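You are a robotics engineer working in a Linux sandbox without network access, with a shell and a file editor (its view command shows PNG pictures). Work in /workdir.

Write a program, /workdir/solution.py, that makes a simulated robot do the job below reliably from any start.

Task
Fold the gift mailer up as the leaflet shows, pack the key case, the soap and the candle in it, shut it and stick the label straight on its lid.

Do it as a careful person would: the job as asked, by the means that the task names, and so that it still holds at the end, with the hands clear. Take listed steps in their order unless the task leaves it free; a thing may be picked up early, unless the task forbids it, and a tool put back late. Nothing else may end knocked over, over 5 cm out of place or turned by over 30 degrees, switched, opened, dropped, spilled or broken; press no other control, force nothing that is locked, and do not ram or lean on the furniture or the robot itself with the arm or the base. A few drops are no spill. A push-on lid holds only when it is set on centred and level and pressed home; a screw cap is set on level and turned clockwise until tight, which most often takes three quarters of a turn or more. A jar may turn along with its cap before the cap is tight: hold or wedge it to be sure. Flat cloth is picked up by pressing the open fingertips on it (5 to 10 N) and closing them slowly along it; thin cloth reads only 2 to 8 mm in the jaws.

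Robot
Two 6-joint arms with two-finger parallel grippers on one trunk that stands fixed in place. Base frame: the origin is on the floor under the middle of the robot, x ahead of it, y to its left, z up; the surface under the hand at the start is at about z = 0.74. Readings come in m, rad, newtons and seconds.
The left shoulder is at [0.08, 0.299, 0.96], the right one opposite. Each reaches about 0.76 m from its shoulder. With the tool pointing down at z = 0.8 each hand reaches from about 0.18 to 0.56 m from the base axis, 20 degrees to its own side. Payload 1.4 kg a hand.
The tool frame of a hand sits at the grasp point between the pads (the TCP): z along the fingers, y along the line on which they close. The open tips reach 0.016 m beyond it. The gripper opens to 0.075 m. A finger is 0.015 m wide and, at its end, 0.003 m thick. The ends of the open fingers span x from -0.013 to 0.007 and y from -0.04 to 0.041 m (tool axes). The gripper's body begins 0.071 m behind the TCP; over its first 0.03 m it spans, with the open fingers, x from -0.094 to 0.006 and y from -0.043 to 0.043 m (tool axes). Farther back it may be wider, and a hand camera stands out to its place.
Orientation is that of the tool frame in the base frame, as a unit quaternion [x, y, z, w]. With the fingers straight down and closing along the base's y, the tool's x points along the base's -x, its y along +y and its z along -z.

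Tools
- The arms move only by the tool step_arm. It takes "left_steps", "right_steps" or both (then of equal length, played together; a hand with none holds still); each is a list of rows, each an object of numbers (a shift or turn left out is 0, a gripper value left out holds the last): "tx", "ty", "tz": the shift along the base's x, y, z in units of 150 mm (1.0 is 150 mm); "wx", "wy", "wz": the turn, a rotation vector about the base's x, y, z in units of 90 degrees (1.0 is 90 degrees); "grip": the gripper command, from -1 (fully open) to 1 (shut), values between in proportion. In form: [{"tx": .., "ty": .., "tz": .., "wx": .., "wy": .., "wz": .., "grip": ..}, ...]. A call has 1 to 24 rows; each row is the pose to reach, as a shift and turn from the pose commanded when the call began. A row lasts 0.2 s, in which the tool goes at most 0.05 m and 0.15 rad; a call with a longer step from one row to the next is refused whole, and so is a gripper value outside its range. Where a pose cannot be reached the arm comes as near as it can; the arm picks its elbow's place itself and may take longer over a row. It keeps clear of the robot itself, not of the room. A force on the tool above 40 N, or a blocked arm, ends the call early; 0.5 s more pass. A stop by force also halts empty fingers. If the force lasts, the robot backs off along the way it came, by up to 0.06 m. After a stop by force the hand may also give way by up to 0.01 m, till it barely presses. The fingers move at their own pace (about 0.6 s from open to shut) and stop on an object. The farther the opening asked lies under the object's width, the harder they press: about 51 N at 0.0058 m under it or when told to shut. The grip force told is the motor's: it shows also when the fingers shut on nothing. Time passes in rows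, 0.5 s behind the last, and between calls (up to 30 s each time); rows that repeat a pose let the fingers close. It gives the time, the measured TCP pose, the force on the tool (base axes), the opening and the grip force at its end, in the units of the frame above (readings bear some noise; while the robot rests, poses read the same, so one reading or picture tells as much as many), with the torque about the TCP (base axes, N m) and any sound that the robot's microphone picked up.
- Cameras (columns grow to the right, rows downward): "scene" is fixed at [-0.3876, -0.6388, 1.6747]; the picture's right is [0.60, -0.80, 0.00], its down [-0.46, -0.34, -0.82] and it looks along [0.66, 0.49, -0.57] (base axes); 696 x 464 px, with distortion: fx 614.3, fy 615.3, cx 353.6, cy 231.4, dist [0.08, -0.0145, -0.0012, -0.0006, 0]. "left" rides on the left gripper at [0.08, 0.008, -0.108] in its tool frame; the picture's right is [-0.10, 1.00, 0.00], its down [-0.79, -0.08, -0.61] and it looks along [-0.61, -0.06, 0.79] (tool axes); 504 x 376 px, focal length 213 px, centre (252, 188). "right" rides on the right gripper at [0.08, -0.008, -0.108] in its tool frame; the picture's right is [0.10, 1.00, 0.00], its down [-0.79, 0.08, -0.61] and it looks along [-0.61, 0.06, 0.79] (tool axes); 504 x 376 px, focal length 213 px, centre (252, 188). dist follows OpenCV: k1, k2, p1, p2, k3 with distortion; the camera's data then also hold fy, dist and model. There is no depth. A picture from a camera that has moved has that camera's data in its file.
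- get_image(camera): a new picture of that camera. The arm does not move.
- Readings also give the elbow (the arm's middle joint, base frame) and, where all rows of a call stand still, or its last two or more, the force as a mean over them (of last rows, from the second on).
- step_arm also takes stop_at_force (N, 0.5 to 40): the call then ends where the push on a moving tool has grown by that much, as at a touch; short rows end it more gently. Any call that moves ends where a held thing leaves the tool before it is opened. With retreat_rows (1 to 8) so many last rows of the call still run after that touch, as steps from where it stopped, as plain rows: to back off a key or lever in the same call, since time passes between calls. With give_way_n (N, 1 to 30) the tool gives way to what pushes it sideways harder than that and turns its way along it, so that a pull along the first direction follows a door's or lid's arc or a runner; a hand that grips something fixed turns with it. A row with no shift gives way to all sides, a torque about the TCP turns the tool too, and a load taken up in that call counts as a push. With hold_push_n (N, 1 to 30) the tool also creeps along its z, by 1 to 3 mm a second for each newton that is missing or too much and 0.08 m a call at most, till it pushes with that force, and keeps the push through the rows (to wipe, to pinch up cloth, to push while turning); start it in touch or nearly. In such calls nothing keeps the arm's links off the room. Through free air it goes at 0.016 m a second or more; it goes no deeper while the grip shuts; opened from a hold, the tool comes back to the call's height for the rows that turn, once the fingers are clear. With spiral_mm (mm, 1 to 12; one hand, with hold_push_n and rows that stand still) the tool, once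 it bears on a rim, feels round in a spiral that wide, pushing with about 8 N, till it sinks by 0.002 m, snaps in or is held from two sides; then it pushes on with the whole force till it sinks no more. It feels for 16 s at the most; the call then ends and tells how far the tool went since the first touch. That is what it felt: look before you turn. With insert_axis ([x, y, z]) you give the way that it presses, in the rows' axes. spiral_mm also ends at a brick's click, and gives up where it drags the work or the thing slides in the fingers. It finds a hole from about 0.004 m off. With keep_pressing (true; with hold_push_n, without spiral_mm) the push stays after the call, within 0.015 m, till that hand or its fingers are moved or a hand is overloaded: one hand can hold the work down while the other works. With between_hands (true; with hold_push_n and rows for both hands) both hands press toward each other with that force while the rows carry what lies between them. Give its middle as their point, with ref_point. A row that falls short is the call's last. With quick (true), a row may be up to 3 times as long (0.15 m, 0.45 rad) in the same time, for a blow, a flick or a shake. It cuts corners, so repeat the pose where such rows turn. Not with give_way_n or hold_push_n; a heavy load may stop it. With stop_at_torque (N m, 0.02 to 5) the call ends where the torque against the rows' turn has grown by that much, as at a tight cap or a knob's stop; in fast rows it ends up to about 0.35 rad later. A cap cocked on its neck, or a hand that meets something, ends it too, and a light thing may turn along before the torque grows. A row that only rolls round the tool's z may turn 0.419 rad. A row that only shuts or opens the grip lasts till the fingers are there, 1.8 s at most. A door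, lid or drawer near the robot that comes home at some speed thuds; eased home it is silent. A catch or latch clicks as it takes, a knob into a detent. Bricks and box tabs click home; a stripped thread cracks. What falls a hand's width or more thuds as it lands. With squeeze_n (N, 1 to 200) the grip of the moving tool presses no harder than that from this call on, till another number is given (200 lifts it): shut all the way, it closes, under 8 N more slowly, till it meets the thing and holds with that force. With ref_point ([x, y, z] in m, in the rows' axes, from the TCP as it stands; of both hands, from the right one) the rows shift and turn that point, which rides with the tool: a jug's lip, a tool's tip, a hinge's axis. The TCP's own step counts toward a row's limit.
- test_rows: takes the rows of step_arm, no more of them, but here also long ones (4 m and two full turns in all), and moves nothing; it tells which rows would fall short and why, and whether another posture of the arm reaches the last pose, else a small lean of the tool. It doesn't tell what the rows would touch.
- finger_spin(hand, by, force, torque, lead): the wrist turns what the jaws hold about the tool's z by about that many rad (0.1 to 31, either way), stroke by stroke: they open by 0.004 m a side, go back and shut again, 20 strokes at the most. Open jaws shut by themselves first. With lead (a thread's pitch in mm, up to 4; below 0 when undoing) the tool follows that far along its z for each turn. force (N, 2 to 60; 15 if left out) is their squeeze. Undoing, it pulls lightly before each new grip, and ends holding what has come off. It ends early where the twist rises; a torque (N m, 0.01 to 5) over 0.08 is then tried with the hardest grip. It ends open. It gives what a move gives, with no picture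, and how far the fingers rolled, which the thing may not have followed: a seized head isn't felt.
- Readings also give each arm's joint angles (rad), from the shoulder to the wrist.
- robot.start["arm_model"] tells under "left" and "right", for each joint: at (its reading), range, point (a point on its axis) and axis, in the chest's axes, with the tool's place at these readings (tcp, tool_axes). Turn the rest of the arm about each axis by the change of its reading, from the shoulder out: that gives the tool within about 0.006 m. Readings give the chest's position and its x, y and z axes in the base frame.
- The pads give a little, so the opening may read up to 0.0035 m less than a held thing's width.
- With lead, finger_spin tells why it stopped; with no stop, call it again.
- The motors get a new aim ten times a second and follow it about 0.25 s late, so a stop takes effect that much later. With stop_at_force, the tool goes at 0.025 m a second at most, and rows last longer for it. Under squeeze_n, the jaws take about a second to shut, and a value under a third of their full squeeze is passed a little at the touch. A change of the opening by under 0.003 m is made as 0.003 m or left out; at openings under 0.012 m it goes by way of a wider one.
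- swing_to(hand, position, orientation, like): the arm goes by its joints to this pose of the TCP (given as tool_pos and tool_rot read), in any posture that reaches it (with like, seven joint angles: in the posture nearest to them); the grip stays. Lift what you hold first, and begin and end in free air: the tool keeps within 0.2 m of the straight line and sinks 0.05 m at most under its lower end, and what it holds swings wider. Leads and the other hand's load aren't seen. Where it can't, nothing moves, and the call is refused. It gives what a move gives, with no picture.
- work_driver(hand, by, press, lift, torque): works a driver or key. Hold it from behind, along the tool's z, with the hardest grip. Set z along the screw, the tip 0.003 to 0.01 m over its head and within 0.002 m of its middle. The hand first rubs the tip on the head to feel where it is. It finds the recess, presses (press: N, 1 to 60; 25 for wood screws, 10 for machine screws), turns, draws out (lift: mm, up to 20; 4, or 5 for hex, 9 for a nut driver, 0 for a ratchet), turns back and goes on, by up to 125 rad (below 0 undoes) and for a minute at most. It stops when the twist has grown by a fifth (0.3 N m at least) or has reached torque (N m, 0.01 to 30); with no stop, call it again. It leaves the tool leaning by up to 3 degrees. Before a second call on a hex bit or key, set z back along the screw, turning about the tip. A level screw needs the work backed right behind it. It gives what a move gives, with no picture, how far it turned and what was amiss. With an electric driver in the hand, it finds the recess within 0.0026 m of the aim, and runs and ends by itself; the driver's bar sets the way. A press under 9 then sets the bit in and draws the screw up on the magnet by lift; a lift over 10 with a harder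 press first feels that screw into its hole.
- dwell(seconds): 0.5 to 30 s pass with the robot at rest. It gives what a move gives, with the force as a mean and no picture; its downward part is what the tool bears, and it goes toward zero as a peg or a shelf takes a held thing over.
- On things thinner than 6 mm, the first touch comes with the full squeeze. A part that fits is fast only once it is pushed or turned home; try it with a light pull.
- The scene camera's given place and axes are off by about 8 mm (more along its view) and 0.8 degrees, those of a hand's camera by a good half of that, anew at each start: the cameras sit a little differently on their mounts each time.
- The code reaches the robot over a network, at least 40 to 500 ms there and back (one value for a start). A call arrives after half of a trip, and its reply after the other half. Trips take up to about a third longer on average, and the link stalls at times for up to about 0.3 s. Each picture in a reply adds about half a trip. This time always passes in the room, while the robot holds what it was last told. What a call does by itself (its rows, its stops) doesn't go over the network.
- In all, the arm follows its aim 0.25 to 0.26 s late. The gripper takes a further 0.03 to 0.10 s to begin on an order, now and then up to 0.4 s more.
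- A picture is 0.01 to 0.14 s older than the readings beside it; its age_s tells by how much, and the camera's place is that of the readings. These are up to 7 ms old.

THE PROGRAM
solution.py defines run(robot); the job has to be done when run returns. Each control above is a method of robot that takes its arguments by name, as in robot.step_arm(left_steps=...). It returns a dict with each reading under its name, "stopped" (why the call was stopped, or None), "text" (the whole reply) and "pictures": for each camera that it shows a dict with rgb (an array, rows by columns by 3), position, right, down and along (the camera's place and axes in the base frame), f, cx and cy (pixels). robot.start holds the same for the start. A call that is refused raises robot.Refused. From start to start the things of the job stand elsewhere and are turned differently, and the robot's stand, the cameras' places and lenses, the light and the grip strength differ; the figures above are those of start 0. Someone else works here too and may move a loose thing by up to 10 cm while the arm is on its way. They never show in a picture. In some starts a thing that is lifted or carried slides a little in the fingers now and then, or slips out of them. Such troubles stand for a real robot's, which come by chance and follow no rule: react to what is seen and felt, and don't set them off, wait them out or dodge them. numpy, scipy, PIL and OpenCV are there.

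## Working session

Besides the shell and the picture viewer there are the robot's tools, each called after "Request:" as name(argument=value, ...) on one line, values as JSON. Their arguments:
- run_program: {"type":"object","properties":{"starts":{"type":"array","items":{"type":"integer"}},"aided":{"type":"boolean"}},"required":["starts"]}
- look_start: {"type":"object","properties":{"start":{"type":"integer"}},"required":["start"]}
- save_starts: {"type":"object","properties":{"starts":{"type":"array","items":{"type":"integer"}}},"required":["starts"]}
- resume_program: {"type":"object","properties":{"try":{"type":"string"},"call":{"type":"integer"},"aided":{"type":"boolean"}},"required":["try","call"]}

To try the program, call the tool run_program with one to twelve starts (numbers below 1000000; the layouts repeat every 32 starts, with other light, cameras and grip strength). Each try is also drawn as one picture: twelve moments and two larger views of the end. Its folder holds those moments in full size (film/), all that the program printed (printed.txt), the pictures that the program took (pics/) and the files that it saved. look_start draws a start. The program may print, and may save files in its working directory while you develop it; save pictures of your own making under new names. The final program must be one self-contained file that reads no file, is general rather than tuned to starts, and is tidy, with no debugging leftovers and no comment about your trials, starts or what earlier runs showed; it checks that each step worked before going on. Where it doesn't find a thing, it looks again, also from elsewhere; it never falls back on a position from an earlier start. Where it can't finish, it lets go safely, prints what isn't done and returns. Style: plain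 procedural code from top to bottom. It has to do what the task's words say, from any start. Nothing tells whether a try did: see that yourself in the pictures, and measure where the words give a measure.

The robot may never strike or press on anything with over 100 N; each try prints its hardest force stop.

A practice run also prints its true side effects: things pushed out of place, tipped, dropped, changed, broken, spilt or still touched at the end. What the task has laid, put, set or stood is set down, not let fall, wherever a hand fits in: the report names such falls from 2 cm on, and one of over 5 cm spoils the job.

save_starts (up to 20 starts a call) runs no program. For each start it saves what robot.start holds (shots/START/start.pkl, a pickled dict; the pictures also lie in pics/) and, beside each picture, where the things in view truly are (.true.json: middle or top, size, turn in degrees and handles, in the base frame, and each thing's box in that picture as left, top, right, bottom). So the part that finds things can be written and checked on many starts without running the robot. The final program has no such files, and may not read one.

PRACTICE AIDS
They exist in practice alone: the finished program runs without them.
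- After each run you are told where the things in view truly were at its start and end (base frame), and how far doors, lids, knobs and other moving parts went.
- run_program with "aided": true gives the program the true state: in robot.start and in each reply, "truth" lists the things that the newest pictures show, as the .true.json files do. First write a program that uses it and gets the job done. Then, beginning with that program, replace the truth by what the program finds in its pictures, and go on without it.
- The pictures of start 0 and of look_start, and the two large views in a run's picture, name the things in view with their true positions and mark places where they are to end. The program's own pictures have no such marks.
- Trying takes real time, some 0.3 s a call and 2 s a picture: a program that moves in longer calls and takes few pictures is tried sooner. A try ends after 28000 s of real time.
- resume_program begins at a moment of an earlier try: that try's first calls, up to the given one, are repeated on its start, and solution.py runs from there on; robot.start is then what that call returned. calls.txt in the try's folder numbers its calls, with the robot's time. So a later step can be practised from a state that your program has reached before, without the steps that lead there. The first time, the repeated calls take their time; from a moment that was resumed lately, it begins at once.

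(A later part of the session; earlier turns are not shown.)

```bash
cd /workdir; cat src/b.py
```

```text
# ---------------------------------------------------------------- what the robot believes

# One Kalman filter holds each arm's errors (joint offsets, camera mount, sag, foot), the scene camera's
# error, the mailer's pose (as a small change of belief["box"]) and the angles of its creases.
PART = {LEFT: np.arange(24), RIGHT: np.arange(24, 48), "scene": np.arange(48, 54), "box": np.arange(54, 60),
        "bends": np.arange(60, 60 + len(CREASES))}
ARM_MEAN = np.r_[np.zeros(12), 0, 0.0006, 0.0001, 0.002, 0.001, 0, 0.0016, 0, -0.0013, 0, -0.008, 0]
ARM_SPREAD = np.r_[0.02, 0.02, 0.02, 0.035, 0.03, 0.04, 0.003, 0.003, 0.005, 0.006, 0.006, 0.006,
                   1e-5, 0.0004, 0.0008, 0.002, 0.002, 1e-5, 0.005, 0.003, 0.002, 0.009, 0.005, 0.001]
JOINT_PLAY = np.array([0.002, 0.001, 0.001, 0.002, 0.003, 0.004])
belief = {"x": np.r_[ARM_MEAN, ARM_MEAN, np.zeros(12 + len(CREASES))],
          "P": np.diag(np.r_[ARM_SPREAD, ARM_SPREAD, 0.008, 0.008, 0.014, 0.01, 0.01, 0.01, np.full(6 + len(CREASES), 1e-3)] ** 2),
          "box": np.eye(4), "mount": {}}


def forget(index, mean, spread):
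    belief["x"][index] = mean
    belief["P"][index, :] = belief["P"][:, index] = 0
    belief["P"][index, index] = np.square(spread)


def expect_box(B, mm, deg, lying=True):
    """Believe that the mailer is at B, give or take so much; when lying, flat on the table."""
    rise, tilt = (0.3, 0.2) if lying else (mm, deg)
    belief["box"] = on_table(B[0, 3], B[1, 3], yaw_of(B)) if lying else B
    forget(PART["box"], 0, np.r_[np.array([mm, mm, rise]) / 1000, np.radians([tilt, tilt, deg])])


def expect_bend(name, deg, spread):
    forget(PART["bends"][CREASES.index(name)], np.radians(deg), np.radians(spread))


def box(x=None):
    return belief["box"] @ twist((belief["x"] if x is None else x)[PART["box"]])


def bends(x=None):
    return dict(zip(CREASES, np.degrees((belief["x"] if x is None else x)[PART["bends"]])))


def doubt(name):
    i = PART["bends"][CREASES.index(name)]
    return np.degrees(np.sqrt(belief["P"][i, i]))


def panel(name):
    return box() @ panel_poses(bends())[name]


def foot_error(s, errors):
    return pose(foot(s)) @ twist(errors[18:24]) @ pose(-foot(s))


def true_tool(s, q, x=None):
    errors = (belief["x"] if x is None else x)[PART[s]]
    return foot_error(s, errors) @ forward(s, q + errors[:6] + errors[12:18] * weight_torques(s, q))[0]


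def motor_angles(s, T):
    errors = belief["x"][PART[s]]
    q = inverse(s, inv(foot_error(s, errors)) @ T)
    return None if q is None else q - errors[:6] - errors[12:18] * weight_torques(s, q)


def kalman(J, miss, R):
    gain = belief["P"] @ J.T @ np.linalg.inv(J @ belief["P"] @ J.T + R)
    belief["x"] = belief["x"] + gain @ miss
    P = belief["P"] - gain @ J @ belief["P"]
    belief["P"] = (P + P.T) / 2


# ---------------------------------------------------------------- pictures

def prepare(source, raw, readings):
    """A picture with its arm's angles and with maps of how teal each pixel is."""
    pic = dict(raw, source=source)
    if source != "scene":
        pic["q"] = np.delete(readings[NAME[source] + "_joint angles"], 2)
    r, g, b = cv2.split(cv2.GaussianBlur(pic["rgb"].astype(np.float32), (0, 0), 0.6))
    cool = 0.6 * g + 0.4 * b
    pic["cool"] = cool - r
    pic["teal"] = (cool - r) / (cool + r + 10)
    pic["teal"][(pic["teal"] > 0) & ((b > 1.35 * g + 4) | (b < 0.55 * g - 4))] = 0
    dark = cv2.dilate(r, np.ones((3, 3))) < 0.42 * np.median(r[pic["teal"] < -0.1])
    pic["teal"][dark] = np.maximum(pic["teal"][dark], -0.05)
    return pic


def given_camera(pic):
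    return pose(pic["position"], frame(pic["along"], np.array(pic["right"])))


def camera(pic, x=None):
    x, source = belief["x"] if x is None else x, pic["source"]
    if source == "scene":
        return given_camera(pic) @ twist(x[PART[source]])
    return true_tool(source, pic["q"], x) @ belief["mount"][source] @ twist(x[PART[source]][6:12])


def project(pic, C, points):
    v = apply(inv(C), points)
    x, y = v[..., 0] / np.maximum(v[..., 2], 1e-3), v[..., 1] / np.maximum(v[..., 2], 1e-3)
    if "dist" in pic:
        k1, k2, p1, p2, k3 = pic["dist"]
        r2 = np.minimum(x * x + y * y, 1.5)
        g = 1 + r2 * (k1 + r2 * (k2 + r2 * k3))
        x, y = x * g + 2 * p1 * x * y + p2 * (r2 + 2 * x * x), y * g + p1 * (r2 + 2 * y * y) + 2 * p2 * x * y
    return np.stack([x * pic["f"] + pic["cx"], y * pic.get("fy", pic["f"]) + pic["cy"]], -1)


def sample(image, uv, fill=np.nan):
    return ndimage.map_coordinates(image, [uv[..., 1], uv[..., 0]], order=1, cval=fill)


def across(pic, C, points, tangents):
    """Where points of a line show in the picture, and the line's normal there."""
    uv = project(pic, C, points)
    t = project(pic, C, points + tangents * 1e-3) - uv
    t /= np.linalg.norm(t, axis=1)[:, None] + 1e-12
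    return uv, np.c_[-t[:, 1], t[:, 0]]


def top_view(pic, image, xs, ys, z):
    """The picture as a map of the level plane at height z."""
    C, (X, Y) = camera(pic), np.meshgrid(xs, ys, indexing="ij")
    points = np.dstack([X, Y, np.full_like(X, z)])
    return np.where(apply(inv(C), points)[..., 2] > 0.03, sample(image, project(pic, C, points)), np.nan)


def camera_slopes(pic, C, points, normals):
    """How far points move along their normals in the picture for a small twist of the camera."""
    uv = project(pic, C, points)
    return np.stack([((project(pic, C @ twist(e * 1e-5), points) - uv) * normals).sum(1) / 1e-5 for e in np.eye(6)], 1)


def fit_mount(s, pics):
    """Find how a hand's camera sits, from the outline of its open fingers, which stays colourless in all pictures."""
    finger = np.array([(6.1, 56.9, -40.1), (6.7, 44.6, -12.5), (7.2, 40.8, 6.4), (5.7, 40.2, 15.9), (5.0, 37.8, 15.9),
                       (-5.2, 37.7, 16.1), (-18.8, 38.1, 3.5), (-34.3, 38.7, -17.7)]) / 1000
    points, tangents = [], []
    for sign in (1, -1):
        corners = finger * [1, sign, 1]
        for a, b, n in zip(corners, corners[1:], (8, 8, 8, 2, 3, 8, 8)):
            points += [a + (b - a) * (i + 0.5) / n for i in range(n)]
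            tangents += [unit(b - a) * sign] * n
    points, tangents = np.array(points), np.array(tangents)
    pic, colour, C = pics[0], np.mean([np.abs(p["cool"]) for p in pics], 0), belief["mount"][s]
    uv, normals = across(pic, C, points, tangents)
    shifts = np.mgrid[-18:19, -18:19].reshape(2, -1).T
    step = sample(colour, uv + shifts[:, None] + 3 * normals, 0) - sample(colour, uv + shifts[:, None] - 3 * normals, 0)
    m = np.r_[-shifts[np.clip(step, -15, 15).sum(1).argmax()] * 0.15 / pic["f"], 0, 0, 0, 0]
    prior = 1 / ARM_SPREAD[6:12] ** 2
    for reach in (5, 4, 3, 2.5):
        uv, normals = across(pic, C @ twist(m), points, tangents)
        v = sample(colour, uv[:, None] + np.linspace(-reach, reach, 21)[:, None] * normals[:, None], 0)
        low, high = v[:, :2].mean(1), v[:, -2:].mean(1)
        off = (0.5 - np.clip((v - low[:, None]) / (high - low + 1e-6)[:, None], 0, 1).mean(1)) * 2.1 * reach
        w = ((high > low + 12) & (low < 0.45 * high)) / (1 + (3 * off / reach) ** 2)
        J = camera_slopes(pic, C @ twist(m), points, normals)
        H = J.T @ (J * w[:, None]) + np.diag(prior)
        m = m + np.linalg.solve(H, J.T @ (w * off) - prior * m)
    if w.sum() < 30:
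        return False
    i = PART[s][6:12]
    belief["x"][i], belief["P"][np.ix_(i, i)] = m, np.linalg.inv(H)
    return True


def match_blank(pics, centre, span, yaws):
    """The pose of the flat blank that covers the most teal, and the share of its area that is seen to be teal."""
    cell, n, m = 0.004, 75, int(span / 0.004)
    steps = cell * np.arange(-n - m, n + m + 1)
    maps = [top_view(pic, pic["teal"], centre[0] + steps, centre[1] + steps, TABLE + CARD) for pic in pics]
    vote = np.clip(sum((t > 0.12) * 1.0 - (t < -0.1) for t in maps), -1, 1).astype(np.float32)
    best, share = None, -1
    for yaw in yaws:
        shape = np.zeros((2 * n + 1, 2 * n + 1), np.float32)
        for outline in OUTLINES:
            corners = (outline @ rot(EZ, yaw)[:2, :2].T / cell + n)[:, ::-1]
            cv2.fillConvexPoly(shape, np.round(corners * 8).astype(np.int32), 1, shift=3)
        score = cv2.matchTemplate(vote, shape, cv2.TM_CCORR) / shape.sum()
        if score.max() > share:
            i, j = np.unravel_index(score.argmax(), score.shape)
            best, share = on_table(centre[0] + (i - m) * cell, centre[1] + (j - m) * cell, yaw), score.max()
    return best, share


def match_box(pics):
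    """The pose, within 0.14 m and 45 degrees of the believed one, in which the folded mailer covers the most teal."""
    points = np.vstack([apply(T, np.c_[0.3 * outline.mean(0) + 0.7 * outline, np.zeros(len(outline))])
                        for T, outline in zip(panel_poses(bends()).values(), OUTLINES)]
                       + [apply(T, np.c_[0.97 * RIM[RIM_PANEL == k][::4, :2] + 0.03 * OUTLINES[k].mean(0), 0 * RIM[RIM_PANEL == k][::4, 0]])
                          for k, T in enumerate(panel_poses(bends()).values())])
    best = np.array([*box()[:2, 3], yaw_of(box())])
    for step in (0.014, 0.004):
        shifts = step * np.c_[np.mgrid[-10:11, -10:11].reshape(2, -1).T, np.zeros(441)]
        yaws, scores = best[2] + 600 * step * np.arange(-5, 6), []
        for yaw in yaws:
            at = apply(on_table(*best[:2], yaw), points) + shifts[:, None]
            teal = [sample(pic["teal"], project(pic, camera(pic), at), 0) for pic in pics]
            scores.append(sum((t > 0.12) * 1.0 - 2 * (t < -0.1) for t in teal).sum(1))
        k, i = np.unravel_index(np.argmax(scores), np.shape(scores))
        best = np.array([*(best[:2] + shifts[i, :2]), yaws[k]])
    return on_table(*best)


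def card_hit(poses, eye, points):
    """For the ray to each point, the share of the way at which it meets each panel (inf if it misses)."""
    hits = np.full((len(points), len(poses)), np.inf)
    for k, (T, outline) in enumerate(zip(poses, OUTLINES)):
        start, way = apply(inv(T), eye), (points - eye) @ T[:3, :3]
        t = (CARD / 2 - start[2]) / (way[:, 2] + 1e-12)
        hits[:, k] = np.where((t > 0) & inside(outline, start[:2] + t[:, None] * way[:, :2]), t, np.inf)
    return hits


def seen_rim(pic, C, angles):
    """The rim points of the faces that a camera sees, with the card's cut edge or the room next to them."""
    poses = np.array(list(panel_poses(dict(zip(CREASES, np.degrees(angles)))).values()))
    R, eye = poses[RIM_PANEL, :3, :3], C[:3, 3]
    middle = np.einsum("nij,nj->ni", R, np.c_[RIM[:, :2], np.full(len(RIM), CARD / 2)]) + poses[RIM_PANEL, :3, 3]
    tangents = np.einsum("nij,nj->ni", R[..., :2], RIM[:, 2:4])
    facing = ((eye - middle) * R[..., 2]).sum(1) / np.linalg.norm(eye - middle, axis=1)
    half = np.sign(facing)[:, None] * R[..., 2] * CARD / 2
    points = middle + half
    uv, normals = across(pic, C, points, tangents * np.sign(facing)[:, None])
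    depth = apply(inv(C), points)[:, 2]
    keep = (abs(facing) > 0.12) & (depth > 0.03) & (uv > 0).all(1) & (uv < pic["teal"].shape[::-1]).all(1)
    outward = normals @ C[:3, :2].T * (depth / pic["f"])[:, None]
    cut_width = ((project(pic, C, middle - half) - uv) * normals).sum(1) * RIM[:, 5]
    others = RIM_PANEL[keep, None] != np.arange(len(poses))
    within = np.where(others, card_hit(poses, eye, (points - 2 * outward)[keep]), np.inf).min(1)
    beyond = np.where(others, card_hit(poses, eye, (points + 3 * outward)[keep]), np.inf).min(1)
    good = (within > 1) & (np.isinf(beyond) | ((beyond > 1 + 0.006 / depth[keep]) & (cut_width[keep] > 2)))
    index = np.flatnonzero(keep)[good]
    J = np.zeros((len(index), len(CREASES)))
    for k, name in enumerate(CREASES):
        (x, y), T = PANELS[name][1], poses[k + 1]
        swing = np.cross(T[:3, :3] @ unit((y, -x, 0)), points[index] - apply(T, (x / 1000, y / 1000, CARD / 2)))
        J[:, k] = RIM_MOVES[index, k] * ((project(pic, C, points[index] + 1e-5 * swing) - uv[index]) * normals[index]).sum(1) / 1e-5
    J = np.c_[camera_slopes(pic, C, points[index], normals[index]), J]
    return uv[index], normals[index], J, np.isinf(beyond[good]), index


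def find_edges(pic, uv, normals, reach, against_room):
    """How far along each normal the teal ends, whether such an end was found, and whether the view is free there."""
    s, k = np.arange(-reach - 3, reach + 3.01, 0.5), 5
    at = uv[:, None] + s[:, None] * normals[:, None]
    teal, cool = sample(pic["teal"], at), np.nan_to_num(sample(pic["cool"], at))
    drop = np.nan_to_num(teal[:, k - 2:-k - 2] - teal[:, k + 2:len(s) - k + 2])
    ends = np.where(against_room[:, None], teal[:, 2 * k:] < -0.1, (teal[:, k + 2:len(s) - k + 2] < 0.1) & (drop > 0.15) & (reach < 10))
    score = np.where((teal[:, :-2 * k] > 0.12) & ends, drop * (1 - 0.4 * abs(s[k:-k]) / reach), 0)
    j = score.argmax(1) + k
    run = cool[np.arange(len(uv))[:, None], j[:, None] + np.arange(-k, k + 1)]
    run = np.minimum.accumulate(run, axis=1)
    high, low = run[:, :2].mean(1), run[:, -1]
    off = s[j] - 2.75 + 0.5 * np.clip((run - low[:, None]) / (high - low + 1e-6)[:, None], 0, 1).sum(1)
    free = ((teal[:, [0, -1]] > 0.12) | (teal[:, [0, -1]] < -0.1)).all(1)
    return off, score.max(1) > 0.03, free


def fit_box(pic, start=None):
    """Fit the mailer's outline to a picture and update the belief.  Gives the share of the outline that fits."""
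    def view(x):
        return inv(box(x)) @ camera(pic, x)
    C0, angles, n = view(belief["x"]), belief["x"][PART["bends"]], 6 + len(CREASES)
    link, noise = np.zeros((n, len(belief["x"]))), np.diag(np.r_[[2e-4] * 3, [5e-4] * 3, [0.004] * len(CREASES)] ** 2)
    link[6:, PART["bends"]] = np.eye(len(CREASES))
    for i in np.r_[PART[pic["source"]], PART["box"]]:
        link[:6, i] = untwist(inv(C0) @ view(belief["x"] + 1e-5 * (np.arange(len(belief["x"])) == i))) / 1e-5
    if pic["source"] != "scene":
        play = link[:, PART[pic["source"]][:6]] * JOINT_PLAY
        noise += play @ play.T
    spread = link @ belief["P"] @ link.T + noise
    prior, m = np.linalg.inv(spread), np.zeros(n)
    if start is not None:
        m[:6] = untwist(inv(C0) @ inv(start) @ camera(pic))
    for limit in (40, 30, 20, 14, 9, 6, 4, 3, 3):
        uv, normals, J, against_room, index = seen_rim(pic, C0 @ twist(m[:6]), angles + m[6:])
        if len(uv) < 20:
            return 0
        unsure = np.sqrt(((J @ spread) * J).sum(1))
        reach = int(min(limit, 4 + 3 * np.percentile(unsure, 80)))
        off, found, free = find_edges(pic, uv, normals, reach, against_room)
        found &= abs(off) < 3 + 3.5 * unsure
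        scale, d = max(0.6, reach / 4), np.zeros(n)
        for _ in range(6):
            w = found / (1 + ((off - J @ d) / scale) ** 2)
            H = J.T @ (J * w[:, None]) / scale ** 2
            d = np.linalg.solve(H + prior, J.T @ (w * off) / scale ** 2 - prior @ m)
        m = m + d
    fits = found & (abs(off - J @ d) < 1.5)
    share = fits.sum() / max(1, (fits | (free & against_room)).sum())
    pic["fit"] = (uv, fits, free, index, m @ prior @ m)
    if fits.sum() < 20 or share < 0.5:
        return 0
    R = np.linalg.inv(H / 2 + 1e-4 * prior)
    kalman(link, m + R @ prior @ m / 2, R + noise)
    return share
```

```bash
cd /workdir; cat src/g.py src/h.py
```

```text
# ---------------------------------------------------------------- the gifts

GIFT_HEIGHT = 17
GIFT_SIDE = 0.39
# Each gift's half length and half width (mm), the colour of its sides, and the patches on its top.
# A colour is the logarithm of red over green, of green over blue and half that of green, less those of the table.
GIFTS = {"soap": (37.5, 23, (-0.08, 0, -0.1), [(37.5, 23, (-0.09, -0.1, 0.17)), (18, 23, (-0.33, 0.22, -0.07))]),
         "key case": (42.5, 24, (0.75, -0.3, -0.6), [(42.5, 24, (0.65, -0.22, -0.42))]),
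         "candle": (27, 27, (0.18, 0.6, -0.3), [(27, 27, (0.1, 0.35, -0.1)), (24, 24, (-0.07, -0.09, 0.2))])}


def colour_map(pic, xs, ys, z):
    """A map of the colours at height z against the table round them, in which the mailer and the robot are left out."""
    r, g, b = np.log(cv2.GaussianBlur(pic["rgb"].astype(np.float32), (0, 0), 0.6) + 4).transpose(2, 0, 1)
    colours = np.dstack([r - g, g - b, g / 2])
    wood = np.median(colours[(r - b > 0.25) & (r - g > 0.05) & (r - g < 0.4)], 0)
    f = np.dstack([top_view(pic, c, xs, ys, z) for c in (colours - wood).transpose(2, 0, 1)]).astype(np.float32)
    plain = (abs(f[..., :2]) < 0.07).all(2).astype(np.float32)
    light = cv2.blur(np.nan_to_num(f[..., 2]) * plain, (41, 41)) / (cv2.blur(plain, (41, 41)) + 0.02)
    f[..., 2] = np.clip(f[..., 2] - light, -0.6, 0.25)
    keep = (f[..., 0] + f[..., 1] > -0.35) & (top_view(pic, pic["teal"], xs, ys, z) < 0.22)
    return np.where(keep[..., None], np.clip(f, -0.6, 0.8), 0)


def gift_template(name, yaw, side):
    """The looks and the shape of a gift in a map of 2 mm cells, where its foot shows shifted by side (mm)."""
    length, width, side_colour, patches = GIFTS[name]
    xy = np.dstack(np.mgrid[-70:71:2, -70:71:2])

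    def cover(a, b, shift=0):
        u, v = np.abs((xy - shift) @ rot(EZ, yaw)[:2, :2]).transpose(2, 0, 1)
        return np.clip(0.5 + (a - np.hypot(u, v) if length == width else np.minimum(a - u, b - v)) / 2.5, 0, 1)
    shape = np.max([cover(length, width, t * side) for t in (0, 0.33, 0.67, 1)], 0)
    image = shape[..., None] * side_colour
    for a, b, colour in patches:
        image += cover(a, b)[..., None] * (colour - image)
    return image.astype(np.float32), shape.astype(np.float32)


def see_gift(pic, name, centre, span, floor=0):
    """The pose of a gift that lies within span of centre, floor mm above the table, or None."""
    z, eye, yaws = TABLE + (floor + GIFT_HEIGHT) / 1000, camera(pic)[:3, 3], np.arange(0, 180, 12)
    for span in (span, 0.012):
        steps = 0.002 * np.arange(-35 - int(span / 0.002), 36 + int(span / 0.002))
        f, scores = colour_map(pic, centre[0] + steps, centre[1] + steps, z), []
        for yaw in yaws[:1] if name == "candle" else yaws:
            image, shape = gift_template(name, yaw, (eye[:2] - centre) * GIFT_HEIGHT / (eye[2] - z))
            counts = shape if floor else cv2.dilate(shape, np.ones((7, 7)))
            gain = 2 * cv2.matchTemplate(f, image, cv2.TM_CCORR) - cv2.matchTemplate((f * f).sum(2), counts, cv2.TM_CCORR)
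            scores.append(gain / (image * image).sum())
        k, i, j = np.unravel_index(np.argmax(scores), np.shape(scores))
        centre, yaw, yaws = centre + steps[[i + 35, j + 35]], yaws[k], yaws[k] + np.arange(-10, 11, 2)
    pic["score"] = np.max(scores)  #D
    return raised(on_table(*centre, yaw), floor) if np.max(scores) > 0.45 else None


def find_gifts(*names):
    """Look for gifts on the left half of the table, from more and more places."""
    missing = set(names)
    for view in (None, (0.42, 0.33, 5), (0.53, 0.33, 25), (0.31, 0.33, 0), (0.39, 0.5, 10), (0.5, 0.47, 25), (0.35, 0.12, 0), (0.5, 0.12, 20)):
        if not missing:
            return
        if view:
            travel(LEFT, pointing((*view[:2], 0.97), 0, view[2], 0), jaws=75)
        pic = picture(LEFT)
        for name in sorted(missing):
            G = see_gift(pic, name, np.array([0.46, 0.33]), 0.3)
            if G is not None and (abs((inv(box()) @ G)[:2, 3]) > (0.09, 0.055)).any():
                state["gifts"][name] = G
                missing.remove(name)
    if missing:
        raise Trouble(f"the {min(missing)} is not to be seen")


def gift_grip(name):
    """The best grip across a gift that the left arm can reach, in the room and in the gift's frame, and its lean."""
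    G, options = state["gifts"][name], []
    others = [T[:3, 3] for other, T in state["gifts"].items() if other != name and T is not None]
    for turn in range(0, 360, 15 if name == "candle" else 180):
        for lean, skew, shift in ((15, 0, 0), (25, 0, 0), (35, 0, 0), (42, 0, 0), (0, 0, 0), (-15, 0, 0),
                                  (42, 12, 10), (42, -12, 10), (42, 25, 15), (42, -25, 15), (0, 20, 0), (0, -20, 0)):
            at = (0 if name == "candle" else shift, 0, 6)
            T = G @ about((0, 0, 0), EZ, turn) @ hand(RIGHT, at, skew, lean)
            if min(slack(LEFT, T), slack(LEFT, raised(T, 70))) > 0.12:
                fingers = apply(T, [(0, -0.04, 0.016), (0, 0.04, 0.016)])
                room = min([0.07] + [np.linalg.norm(p - finger) for p in others for finger in fingers])
                cost = max(lean, 45 - lean * 2) + abs(skew) + 5 * abs(inverse(LEFT, T)[5]) - 1000 * room
                options.append((cost, T, hand(RIGHT, at, 0, lean), lean))
    if not options:
        raise Trouble(f"the {name} is out of reach")
    return min(options, key=lambda option: option[0])[1:]


def holds_gift(name):
    return -6 < opening(LEFT) - 2 * GIFTS[name][1] < 6


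def pick_gift(name, height):
    """Lift a gift so many mm off the table.  Gives the hand's pose in the gift's frame."""
    for _ in range(6):
        if state["gifts"].get(name) is None:
            find_gifts(name)
        above = raised(gift_grip(name)[0], 70)
        travel(LEFT, raised(above, 30) if slack(LEFT, raised(above, 30)) > 0.1 else above, above, jaws=75)
        state["gifts"][name] = see_gift(picture(LEFT), name, state["gifts"][name][:2, 3], 0.12)
        if state["gifts"][name] is None:
            continue
        T, grip, _ = gift_grip(name)
        far, wide = distance(raised(T, 70), above)
        if far > 0.025 or wide > 0.6:
            continue
        go(LEFT, raised(T, 40), raised(T, 4), step=20)
        settle(LEFT, T)
        set_jaws(LEFT, 0, squeeze_n=30)
        print(name[:3], "%.0f" % opening(LEFT), end=" ")  #D
        if holds_gift(name):
            go(LEFT, raised(T, 20), raised(T, height), step=15)
            if holds_gift(name):
                return grip
        set_jaws(LEFT, 75)
        go(LEFT, raised(T, 70))
    raise Trouble(f"the {name} could not be picked up")


def set_gift_down(name, T):
    """Lower the gift until it bears on something, and let go.  False if it was lost on the way."""
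    held = holds_gift(name)
    if held:
        go(LEFT, raised(T, 5), step=12)
        settle(LEFT, raised(T, 4))
        feel_down(LEFT, 12)
        held = holds_gift(name)
        set_jaws(LEFT, opening(LEFT) + 5, squeeze_n=200)
        go(LEFT, raised(T, 22), raised(T, 26), (raised(T, 50), 30), raised(T, 100), step=12)
    return held


def park_gift(name):
    """Set a gift down in a free place farther to the left, where it lies along the arm."""
    grip, start = pick_gift(name, 32), spot(state["gifts"][name])
    others = [spot(G) for other, G in state["gifts"].items() if other != name and G is not None]
    places = [on_table(x, y, np.angle(0.06 - x + 1j * (0.3 - y), True)) for x in (0.35, 0.4, 0.45, 0.5) for y in (0.455, 0.51, 0.565)]
    G = max((G for G in places if min(slack(LEFT, G @ grip), slack(LEFT, raised(G @ grip, 100))) > 0.1),
            key=lambda G: min([0.115] + [abs(spot(G) - other) for other in others]) - 0.02 * abs(spot(G) - start))
    go(LEFT, raised(G @ grip, 32), step=20)
    state["gifts"][name] = G if set_gift_down(name, G @ grip) else None


def park_gifts(*names):
    """Move these gifts if they lie in the mailer's way, or so that the grip on them would not fit into it."""
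    for _ in range(12):
        find_gifts(*[name for name in names if state["gifts"].get(name) is None])
        awkward = [name for name in names if state["gifts"][name][1, 3] < GIFT_SIDE + 0.04 or gift_grip(name)[2] < 15]
        if not awkward:
            return
        park_gift(max(awkward, key=lambda name: state["gifts"][name][1, 3]))
    raise Trouble("the gifts could not be moved out of the way")


def pack(name, floor):
    """Lay a gift in the middle of the mailer, on what lies there already up to the height floor (mm)."""
    for _ in range(4):
        park_gifts(name)
        grip = pick_gift(name, 70)

        def at(x, y, z):
            return box() @ offset(x, y, z) @ about((0, 0, 0), EZ, 180) @ pose([-tip(grip)[0], 0, 0]) @ grip
        find_box("scene", RIGHT)
        travel(LEFT, at(-190, 170, 190), at(-150, 0, 190))
        go(LEFT, at(-70, -10, 140), at(0, -5, 110))
        settle(LEFT, at(0, 0, 90))
        laid = set_gift_down(name, at(0, 0, floor))
        go(LEFT, (at(-20, -10, 130), 60))
        pic = picture(LEFT)
        inside_now = see_gift(pic, name, box()[:2, 3], 0.05, floor)
        print("packed %.2f" % pic["score"], end=" "); gt(name)  #D
        go(LEFT, at(-70, -10, 150), at(-150, 0, 190), at(-190, 170, 190))
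        state["gifts"][name] = None
        if laid or inside_now is not None:
            return
    raise Trouble(f"the {name} is not in the mailer")


def pack_gifts():
    """The mailer is turned along the left arm for this, so that its open lid is clear of the wrist."""
    slide(LEFT, on_table(0.42, 0, -42))
    let_go(LEFT)
    travel(LEFT, parked(LEFT))
    for level, name in enumerate(GIFTS):
        pack(name, 3 + level * GIFT_HEIGHT)


# ---------------------------------------------------------------- the label

FEEDER_HEIGHT = 75
LABEL_PLACE = offset(19.5, 0, 71.5)
PINCHED = 24
# How white the label's parts are, as half width, near end, far end (mm) and share: paper, address, bar code, heading.
LABEL_PRINT = ((30, -45, 27.5, 1), (25, -2, 20, 0.8), (22, -38, -20, 0.6), (26, 32, 41, 0.4))


def see_label(pic, L, span, turn, least=0.65, hidden=0):
    """The pose of the label in the plane of L, within span (mm) and turn (degrees) of it, or None.  Its near end may be hidden."""
    paper, C = cv2.GaussianBlur(pic["rgb"][..., ::2].min(2).astype(np.float32), (0, 0), 0.7), camera(pic)
    for cell, span, turns in ((2.5, span, np.arange(-turn, turn + 1, 5)), (0.7, 4, np.arange(-4, 4.1, 0.8))):
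        n, m, cut = int(55 / cell), int(span / cell), int(hidden / cell)
        x, y = cell * np.mgrid[-n:n + 1, -n:n + 1]
        looks, scores = np.zeros(x.shape, np.float32), []
        for half, near, far, white in LABEL_PRINT:
            looks += np.clip(0.5 + np.min([half - abs(x), y - near, far - y], 0) / (cell + 1), 0, 1) * (white - looks)
        x, y = cell / 1000 * np.mgrid[-n - m:n + m + 1, -n - m:n + m + 1]
        for deg in turns:
            seen = sample(paper, project(pic, C, apply(L @ about((0, 0, 0), EZ, deg), np.dstack([x, y, 0 * x]))), np.median(paper))
            seen += 0.5 * np.sin(1e3 * x)
            scores.append(cv2.matchTemplate(seen[:, cut:], looks[:, cut:], cv2.TM_CCOEFF_NORMED))
        k, i, j = np.unravel_index(np.argmax(scores), np.shape(scores))
        L = L @ about((0, 0, 0), EZ, turns[k]) @ offset(cell * (i - m), cell * (j - m), 0)
    pic["score"] = np.max(scores)  #D
    return L if np.max(scores) > least else None


def find_label():
    """Look for the label on its feeder, from more and more places."""
    for view in ((0.41, -0.33, 6, 0), None, (0.3, -0.33, -12, 0), (0.52, -0.33, 10, 0), (0.45, -0.3, 5, 75), (0.45, -0.36, 5, -75)):
        if view:
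            travel(RIGHT, pointing((*view[:2], 0.98), 0, *view[2:]), jaws=75)
        L = see_label(picture(RIGHT if view else "scene"), raised(on_table(0.42, -0.33, -90), FEEDER_HEIGHT), 240, 50, 0.8)
        if L is not None:
            state["label"] = L
            print("label", view, "%.2f %.2f" % (*L[:2, 3],))  #D
            return
    raise Trouble("the label is not to be seen")


def label_jaws(L, y, z, gap, slope, side, lean):
    """The right hand with its pads sloping down toward the label, and its lower fingertip y mm from the label's near end."""
    return L @ hand(RIGHT, (0, y - 45, z), 90 - 90 * side, lean, side * (90 - slope), (1, side * gap / 2, 16)), gap


def label_way(slope, side, lean):
    """The hand's way to a view of the label, under its free end, up into a pinch and off the feeder."""
    (sn, cs), gap = sincos(slope), min(75, 22 / sincos(slope)[1])
    way = [label_jaws(state["label"], *step, slope, side, lean) for step in (
        (25, 50, 75), (-8, 25, gap), (-6, -11 * sn - 2, gap), (11 * cs, -11 * sn - 2, gap), (15, 3, gap), (17, 5, 0), (25, 45, 0), (35, 95, 0))]
    return [(way[0][0] @ offset(-40, 0, 0), 75)] + way[1:]


def take_label():
    """Pinch the end of the label that stands out from its feeder, and peel it off.  Gives how the hand is turned to it."""
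    options = [(slope, side, lean) for slope in (55, 45, 65, 72, 77) for side in (1, -1) for lean in (0, 15, -15, -30)]
    for _ in range(5):
        stance = max(options, key=lambda o: min(0.12, *[slack(RIGHT, T) for T, _ in label_way(*o)]) - abs(o[2]) / 500)
        view = label_way(*stance)[0][0]
        travel(RIGHT, raised(view, 40), view, jaws=75)
        L = see_label(picture(RIGHT), state["label"], 30, 10)
        print(stance, L is not None and np.round(1000 * untwist(inv(state["label"]) @ L)[:2]), end=" ")  #D
        if L is None:
            find_label()
            continue
        state["label"] = L
        _, above, before, under, up, pinch, *off = label_way(*stance)
        go(RIGHT, above, before, step=12)
        settle(RIGHT, before[0])
        go(RIGHT, under, up, step=3)
        go(RIGHT, pinch, step=1.6)
        set_jaws(RIGHT, 0)
        lt("pinch", L)  #D
        go(RIGHT, *off, step=6)
        if see_label(picture("scene"), L, 8, 5, 0.8) is None:
            return stance[1:]
    raise Trouble("the label could not be taken off its feeder")


def over_label():
    return box() @ hand(LEFT, (-35, 60, 150), 0, 22)


def turn_box():
    """Push the shut mailer out and round, so that it faces the right arm."""
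    for _ in range(4):
        B, turn, far = box(), -58 - yaw_of(box()), 1000 * (0.44 - box()[0, 3])
        if abs(turn) < 12 and far < 20:
            return
        far = max(far, 25)
        x = np.clip(190 * turn / far, -65, 65)

        def push(x, y, z):
            return B @ hand(RIGHT, (x, y, z), 0, 10, 14)
        travel(RIGHT, push(x, -75, 130), jaws=0)
        go(RIGHT, push(x, -70, 30), step=20)
        go(RIGHT, push(x - 0.15 * far, 1.2 * far - 58, 30), step=8)
        go(RIGHT, push(x, 1.2 * far - 80, 30), push(x, 1.2 * far - 85, 130))
        expect_box(B @ offset(-0.25 * far, 0.9 * far, 0) @ about((0, 0, 0), EZ, x * far / 190), 20, 15)
        travel(RIGHT, away(RIGHT))
        find_box("scene", LEFT, RIGHT)
        tell("turned %.3f %.3f %.0f" % (*box()[:2, 3], yaw_of(box())))  #D
    raise Trouble("the mailer could not be turned toward the label")


def hanging(T, side, lean):
    """The plane of a label that droops from the pads of a hand at T."""
    return T @ inv(label_jaws(np.eye(4), PINCHED, 0, 0, 0, side, lean)[0]) @ about((0, PINCHED - 45, 0), -EX, 7)


def lay_label(side, lean):
    """Lay the label on the lid, far end first, and hold it down with a finger while the other hand lets go."""
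    place, error = box() @ LABEL_PLACE, np.eye(4)

    def at(chord, z=0, back=0, gap=0):
        sn, cs = sincos(chord)
        return label_jaws(place @ inv(error), 90 - (90 - PINCHED) * cs - back, (90 - PINCHED) * sn + z, gap, 30, side, lean)
    travel(LEFT, over_label(), jaws=75)
    find_box("scene", LEFT)
    place = box() @ LABEL_PLACE
    travel(RIGHT, at(37, 70, 30)[0])
    go(RIGHT, at(37, 12))
    settle(RIGHT, at(37, 12)[0])
    pic = picture(LEFT)
    fit_box(pic)
    place, L = box() @ LABEL_PLACE, hanging(where(RIGHT), side, lean)
    seen = see_label(pic, L, 15, 10, 0.55, 38)
    print("hover %.2f" % pic["score"], seen is not None and np.round(untwist(inv(L) @ seen) * np.repeat([1000, 57.3], 3))[[0, 1, 5]], end=" ")  #D
    if seen is None:
        return False
    error = inv(L) @ seen
    go(RIGHT, at(37, 6))
    settle(RIGHT, at(37, 6)[0])
    go(RIGHT, *[at(chord) for chord in (37, 30, 22, 14, 6, 3)], step=3)
    settle(RIGHT, at(3)[0])
    go(LEFT, (dab(0, 30, 30), 0))
    for y in (30, 12):
        go(LEFT, dab(0, y, 8), dab(0, y, 3), step=10)
        feel_down(LEFT, 12)
    go(RIGHT, at(3, 0, 0, 12), at(3, 0, 45, 12), step=2)
    go(RIGHT, shifted(aimed(RIGHT), 70, 0, 30))
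    travel(RIGHT, away(RIGHT))
    return True


def dab(x, y, z):
    return box() @ LABEL_PLACE @ hand(LEFT, (x, y, z), 0, 30)


def press_label():
    """Dab the label down all over, from its middle outward, as deep as the finger presses now."""
    depth = 1000 * apply(inv(box() @ LABEL_PLACE), tip(aimed(LEFT)))[2]
    places = [(x, y) for y in (0, -13, -26, -39, 13, 26, 39) for x in (0, -22, 22)]
    go(LEFT, raised(aimed(LEFT), 12), *[dab(x, y, depth + z) for x, y in places for z in (12, 0, 0, 12)], step=14)
    go(LEFT, dab(0, 30, 30), (over_label(), 75))


def stick_label():
    turn_box()
    for _ in range(3):
        if lay_label(*take_label()):
            break
    else:
        raise Trouble("the label is not in the fingers")
    press_label()
    find_box("scene", LEFT)
    L = see_label(picture(LEFT), box() @ LABEL_PLACE, 25, 15)
    if L is None:
        raise Trouble("the label is not to be seen on the lid")
    miss, askew = distance(box() @ LABEL_PLACE, L)
    print("seen %.0f %.0f" % (1000 * miss, np.degrees(askew)), end=" "); lt("end", box() @ LABEL_PLACE)  #D
    if miss > 0.01 or askew > 0.1:
        raise Trouble("the label does not sit straight in its place")
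```

```bash
cd /workdir; cat tools/tr.py tools/m.sh tools/ck.py tools/b.sh tools/stubs.py; ls tools tmp | head -120; ls runs/060_start25 runs/060_start25/film; cat runs/060_start25/printed.txt
```

```text
# tr.py RUN mark from to panel... : true panel centres and tips in the frame of the box believed at that mark
import sys; sys.path.insert(0,'/workdir/tools')
from common import *
g=load('a.py','b.py','c.py','d.py','dev.py');np.set_printoptions(precision=0);globals().update({k:v for k,v in g.items() if not k.startswith('__')})
L,M,n0=pickle.load(open(glob.glob(f'/workdir/runs/{sys.argv[1]}*')[0]+'/log.pkl','rb'))
st,b,d=M[sys.argv[2]][1];belief.update(b);B=box();by={ab(n) if n!='base' else 'B':n for n in TN};by['lid']='lid';by['li']='left inner'
for i in range(int(sys.argv[3]),int(sys.argv[4])+1):
    r=L[i-1-n0][1];state['now']=r;t={k['name']:k for k in r.get('truth',[])};o=''
    for a in sys.argv[5:]:
        k=t.get('gift mailer'+TN[by[a]]) if a in by else next((v for n,v in t.items() if n.startswith(a)),None)
        o+=f' {a}:'+(str(1000*apply(inv(B)@d['D'],k['centre']))+str(k.get('now','')) if k else '?')
    print(i,L[i-1-n0][0][:4],o,*[f"{NAME[s][0].upper()}{1000*apply(inv(B),tip(where(s)))}" for s in NAME if NAME[s]+'_tool_pos' in r])
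#!/bin/bash
# montage of the last run's pictures: m.sh cols scale [idx...]
cd /workdir; r=$(ls runs | tail -1); c=$1; s=$2; shift 2; python3 tools/pics.py $r $c $s - "$@"
import sys,pickle,base64,zlib,glob
run=glob.glob(f'/workdir/runs/{sys.argv[1]}*')[0];L,M,_=pickle.load(open(run+'/log.pkl','rb'))
open('/workdir/src/saved.py','w').write('SAVED = %r\n'%base64.b64encode(zlib.compress(pickle.dumps(M[sys.argv[2]]))).decode());print(run.split('/')[-1],'call',M[sys.argv[2]][0])
#!/bin/bash
# build solution.py for development: parts + dev + saved + probe
cd /workdir/src; cat a.py b.py c.py d.py $(ls e.py f.py g.py h.py 2>/dev/null) dev.py saved.py ${1:-p.py} > ../solution.py; cd ..; python3 -m py_compile solution.py && echo built
DEV["tf"]["tuck"]=120
def turn_blank():
    if off_goal(spot(box()), np.exp(1j * np.radians(yaw_of(box()))), 0): expect_box(on_table(0.36,0.04,-90),1,1)
_fw=fold_wing
def fold_wing(s):
    expect_bend("lid",0,1);expect_bend("back",88,1);expect_box(on_table(*box()[:2,3],yaw_of(box())),1,1);_fw(s)
_op=opening
def opening(s):
    import sys; return 6 if sys._getframe(1).f_code.co_name=="fold_wing" else _op(s)
tmp:
TH.pkl
a.png
cal1.pkl
cl.py
feas.py
feas2.py
g1.py
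g2.py
g3.py
g4.py
g5.py
g6.py
l1.py
l2.py
l3.py
l4.py
l5.py
lab.py
m.png
m2.png
o1
o2
r1.py
r2.py
rec.pkl
reg.py
s0.py
s1.py
stages.pkl
stiff.png
t.py
t1.py
t2.py

tools:
b.sh
body.py
calib1.py
calib2.py
calib3.py
ck.py
common.py
dry.py
layouts.py
m.sh
mont.py
opt.py
pics.py
rec.py
refit.py
stiff.py
stubs.py
tr.py
tv.py
runs/060_start25:
calls.txt
film
film.png
log.pkl
pics
printed.txt
solution.py

runs/060_start25/film:
00_0s.png
01_44s.png
02_93s.png
03_135s.png
04_190s.png
05_284s.png
06_404s.png
07_465s.png
08_547s.png
09_615s.png
10_697s.png
11_762s.png
7 leaflet 0.684 survey [0 0 -0|0 -0 -0] 
label None 0.27 -0.26
key 47 can 52 at 0.390 0.063 -148 is 0.389 0.063 -148
R -1j (-65+0j) (72+245j) 15 3 at 0.400 0.050 -133 is 0.396 0.057 -142
L (1+0j) 80j (-132-85j) 10 1 at 0.386 0.048 -132 is 0.387 0.051 -135
L (1+0j) (65+0j) (-165+49j) 45 1 at 0.341 0.071 -90 is 0.341 0.072 -95
flap 1.9 lifted [-1 -0 -1|0 0 -0] 
wall 2.6 NOFIT 120 handed [1 -1 -0|-0 0 -0] 
book [1 -1 -1|-0 0 -0] 
wing 2.2 <-5 96? 26> creased [0 -1 -1|0 0 -0] lbe=-36 li=-4
laid [-0 -0 2|-0 1 -1] fr=87 ba=79 rbe=-18/-35 li=-4
MARK laid 151
<172> <172> ears [-1 0 1|-0 0 -0] fr=86 lfe=98/91 ba=93 rbe=-18/-33 li=-0/-4
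<91 43 11> <90 94 61> STOP 180 stopped in row 8 (left hand):  <90 70 107> HEARD click <90 80 100> <84 88> rolled [0 0 1|1 -0 -1] fr=86 lfe=90 ba=89/93 rbe=-18/-31 li=-2 li=85/93
MARK rolled 197
slid [-1 -0 0|1 -0 -0] fr=87 lfe=90 ba=89/92 lbe=90 lo=90 lt=94/87 li=-2 li=85/93
<172> <172> ears [-0 1 1|1 0 -0] fr=87 lfe=90 ba=89/92 lo=90 lt=94/87 rbe=98/94 rfe=98/90 li=-2 li=85/93
<91 47 11> <90 99 55> STOP 234 stopped in row 7 (right hand): <90 70 107> <90 69 110> <86 89?> <90 71 109> <86 89?> <90 72 108> <86 89?> HEARD click rolled [1 2 2|2 0 -1] fr=89 lfe=90 ba=89 lo=90 lt=94/87 rfe=90 li=-2 ri=88/93 li=86/93
MARK rolled2 266
slid [-1 0 1|2 0 -1] fr=89 lfe=90 ba=89 lo=90 lt=94/87 rfe=90 li=-2 ri=88/93 li=86/93
soa 45 packed 0.13 {tip 20 -4 -124 z11 tilt 0 box -1 1 1} key 47 packed 0.73 {tip 19 1 -107 z28 tilt 0 box -5 2 2} can 52 packed 0.21 {tip 20 -3 -90 z46 tilt 0 box -2 2 85} MARK packed 340
slid [-1 1 2|2 -0 -0] fr=89 ba=89 lo=90 lt=93/87 rfe=90 rt=91/87 li=-3 ri=88/93 li=86/93
<11 8 89?> 0.0 NOFIT 359 <11 8 91> 0.0 NOFIT 368 <11 8 91> 0.0 NOFIT 377 FAILED Trouble('the right wing could not be folded') [('run', 1793), ('shut_box', 1323), ('fold_wing', 1266)]
```

View /workdir/runs/060_start25/film.png

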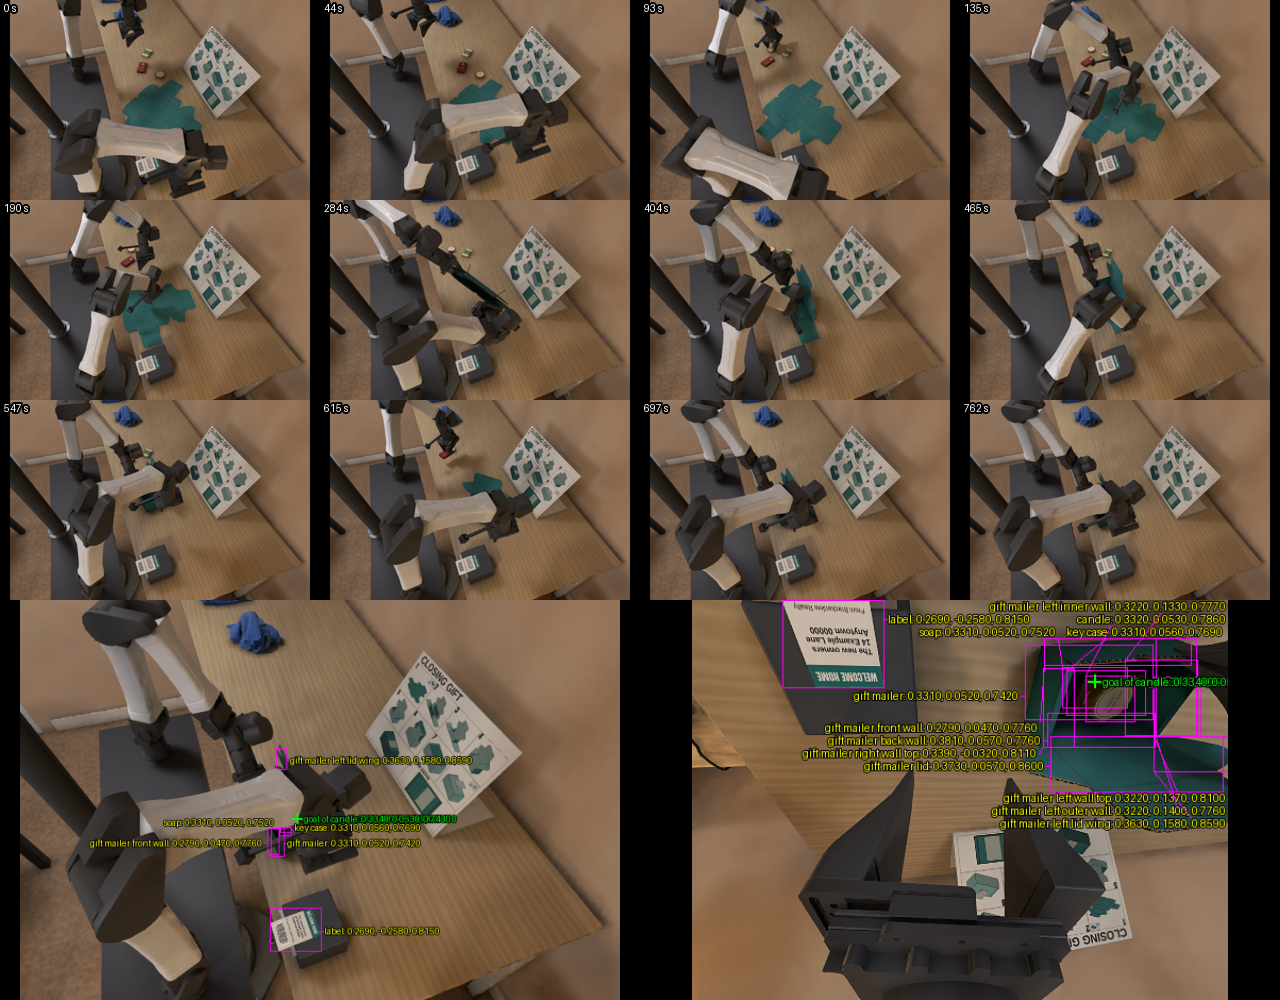

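```bash
cd /workdir; python3 tools/tr.py 060_start25 packed 341 362 B rw lid fr; sed -n 341,362p runs/060_start25/calls.txt | cut -c1-150; cat tools/pics.py
```

```text
341 get_  B:[-1. -0.  1.] rw:? lid:[ -0.  56. 120.]-4.2 fr:[ -2. -52.  35.]89.4
342 get_  B:[-1. -0.  1.] rw:? lid:[ -0.  56. 120.]-4.2 fr:[ -2. -52.  35.]89.4
343 step  B:[-1. -0.  1.] rw:? lid:[ -0.  56. 120.]-4.2 fr:[ -2. -52.  35.]89.4 L[-92. -56.  94.] R[ 123. -207.  200.]
344 step  B:[-1. -0.  1.] rw:? lid:[ -0.  56. 120.]-4.2 fr:[ -2. -52.  35.]89.4 L[-52. -52.  48.] R[ 123. -207.  199.]
345 step  B:[-1. -0.  1.] rw:? lid:[ -0.  56. 120.]-4.2 fr:[ -2. -52.  35.]89.4 L[-49. -53.  50.] R[ 123. -207.  200.]
346 step  B:[-1. -0.  1.] rw:? lid:[ -0.  56. 120.]-4.2 fr:[ -2. -52.  35.]89.4 L[-49. -54.  50.] R[ 123. -207.  200.]
347 step  B:[-1.  1.  3.] rw:? lid:[ -0.  52. 124.]-3.4 fr:[ -1. -53.  35.]89.0 L[-50. -54.  49.] R[ 123. -207.  200.]
348 step  B:[-101.  -18.    2.] rw:? lid:[-69.  22. 124.]-3.4 fr:[-134.  -59.   35.]89.0 L[-172.  -32.   48.] R[ 123. -207.  199.]
349 step  B:[-101.  -18.    2.] rw:? lid:[-69.  22. 124.]-3.4 fr:[-134.  -59.   35.]89.0 L[-172.  -32.   48.] R[  45. -200.  199.]
350 get_  B:[-101.  -18.    2.] rw:? lid:[-69.  22. 124.]-3.4 fr:[-134.  -59.   35.]89.0
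351 get_  B:[-101.  -18.    2.] rw:? lid:[-69.  22. 124.]-3.4 fr:[-134.  -59.   35.]89.0
352 step  B:[-101.  -18.    2.] rw:[ 11. -43. 123.]0.9 lid:[-68.  22. 124.]-3.4 fr:[-134.  -59.   35.]88.9 L[-172.  -32.   48.] R[109. -45. 168.]
353 step  B:[-101.  -18.    2.] rw:[ 11. -43. 123.]0.9 lid:[-68.  22. 124.]-3.4 fr:[-134.  -59.   35.]88.9 L[-172.  -32.   48.] R[ 52. -20. 122.]
354 step  B:[-101.  -19.    4.] rw:[-14. -72. 117.]16.6 lid:[-88.  -2. 121.]21.9 fr:[-135.  -61.   35.]90.9 L[-173.  -33.   48.] R[-23. -12. 127.]
355 step  B:[-101.  -19.    2.] rw:[ -3. -60. 120.]14.6 lid:[-78.   9. 123.]7.8 fr:[-135.  -61.   35.]89.2 L[-173.  -33.   48.] R[-31. -10. 126.]
356 step  B:[-101.  -19.    2.] rw:[ -1. -58. 120.]11.1 lid:[-77.  11. 123.]7.5 fr:[-135.  -61.   35.]88.9 L[-173.  -33.   48.] R[-32. -10. 125.]
357 step  B:[-103.  -27.    1.] rw:[ -3. -68. 119.]11.4 lid:[-76.   3. 122.]7.5 fr:[-138.  -67.   35.]88.9 L[-174.  -36.   48.] R[ 49. -72. 145.]
358 step  B:[-102.  -27.    1.] rw:? lid:[-76.   4. 121.]7.5 fr:[-138.  -67.   35.]88.9 L[-174.  -36.   48.] R[  44. -199.  200.]
359 get_  B:[-102.  -27.    1.] rw:? lid:[-76.   4. 121.]7.5 fr:[-138.  -67.   35.]88.9
360 get_  B:[-102.  -27.    1.] rw:? lid:[-76.   4. 121.]7.5 fr:[-138.  -67.   35.]88.9
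361 step  B:[-103.  -26.    1.] rw:[ -1. -65. 119.]11.4 lid:[-75.   5. 121.]7.5 fr:[-138.  -67.   35.]88.9 L[-174.  -36.   48.] R[108. -48. 169.]
362 step  B:[-103.  -26.    1.] rw:[ -1. -65. 118.]11.4 lid:[-75.   5. 121.]7.5 fr:[-137.  -66.   35.]88.9 L[-174.  -35.   48.] R[ 52. -22. 123.]
341 682.1 s get_image
342 682.8 s get_image
343 686.4 s step_arm
344 687.9 s step_arm
345 689.1 s step_arm
346 690.2 s step_arm
347 691.6 s step_arm
348 695.2 s step_arm
349 697.0 s step_arm
350 697.4 s get_image
351 698.1 s get_image
352 702.3 s step_arm
353 704.2 s step_arm
354 708.4 s step_arm
355 709.8 s step_arm
356 711.1 s step_arm
357 714.2 s step_arm
358 717.9 s step_arm
359 718.4 s get_image
360 719.2 s get_image
361 723.3 s step_arm
362 725.2 s step_arm
import sys,pickle,cv2,glob
sys.path.insert(0,'/workdir/tools')
from mont import mont
# usage: pics.py RUN cols scale [crop x0,y0,x1,y1|-] idx...   (idx into the run's pictures, or cN = call number; none = all)
L,M,n0=pickle.load(open(glob.glob(f'/workdir/runs/{sys.argv[1]}*')[0]+'/log.pkl','rb'));cols=int(sys.argv[2]);sc=float(sys.argv[3]);crop=sys.argv[4]
ims=[];by={}
for i,e in enumerate(L):
    if e[0]=='get_image':
        im=cv2.convertScaleAbs(e[1]['pictures'][e[2]]['rgb'][...,::-1],alpha=1.3).copy();x0=y0=0
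        if crop!='-': x0,y0,x1,y1=map(int,crop.split(','));im=im[y0:y1,x0:x1]
        elif e[2]=='scene' and len([k for k in L if k[2] in('left','right')]): x0,y0=96,44;im=im[44:420,96:600]
        im=cv2.resize(im,None,fx=sc,fy=sc,interpolation=cv2.INTER_CUBIC if sc>1 else cv2.INTER_AREA)
        if e[3] and e[3][0]:
            for p,f,fr in zip(*e[3][0][:3]): cv2.circle(im,(int((p[0]-x0+.5)*8*sc-4),int((p[1]-y0+.5)*8*sc-4)),6,(0,255,0) if f else (0,0,255) if fr else (255,0,255),-1,cv2.LINE_AA,3)
        cv2.putText(im,f'{len(ims)}:{n0+i+1} {e[2][0]}'+(' %.2f'%e[3][1] if e[3] else ''),(3,12),0,0.45,(0,255,255),1);by['c%d'%(n0+i+1)]=im;ims.append(im)
print(len(ims),'pictures')
if sys.argv[5:]: ims=[by[k] if k[0]=='c' else ims[int(k)] for k in sys.argv[5:]]
cv2.imwrite('/workdir/tmp/m.png',mont(ims,cols))
```

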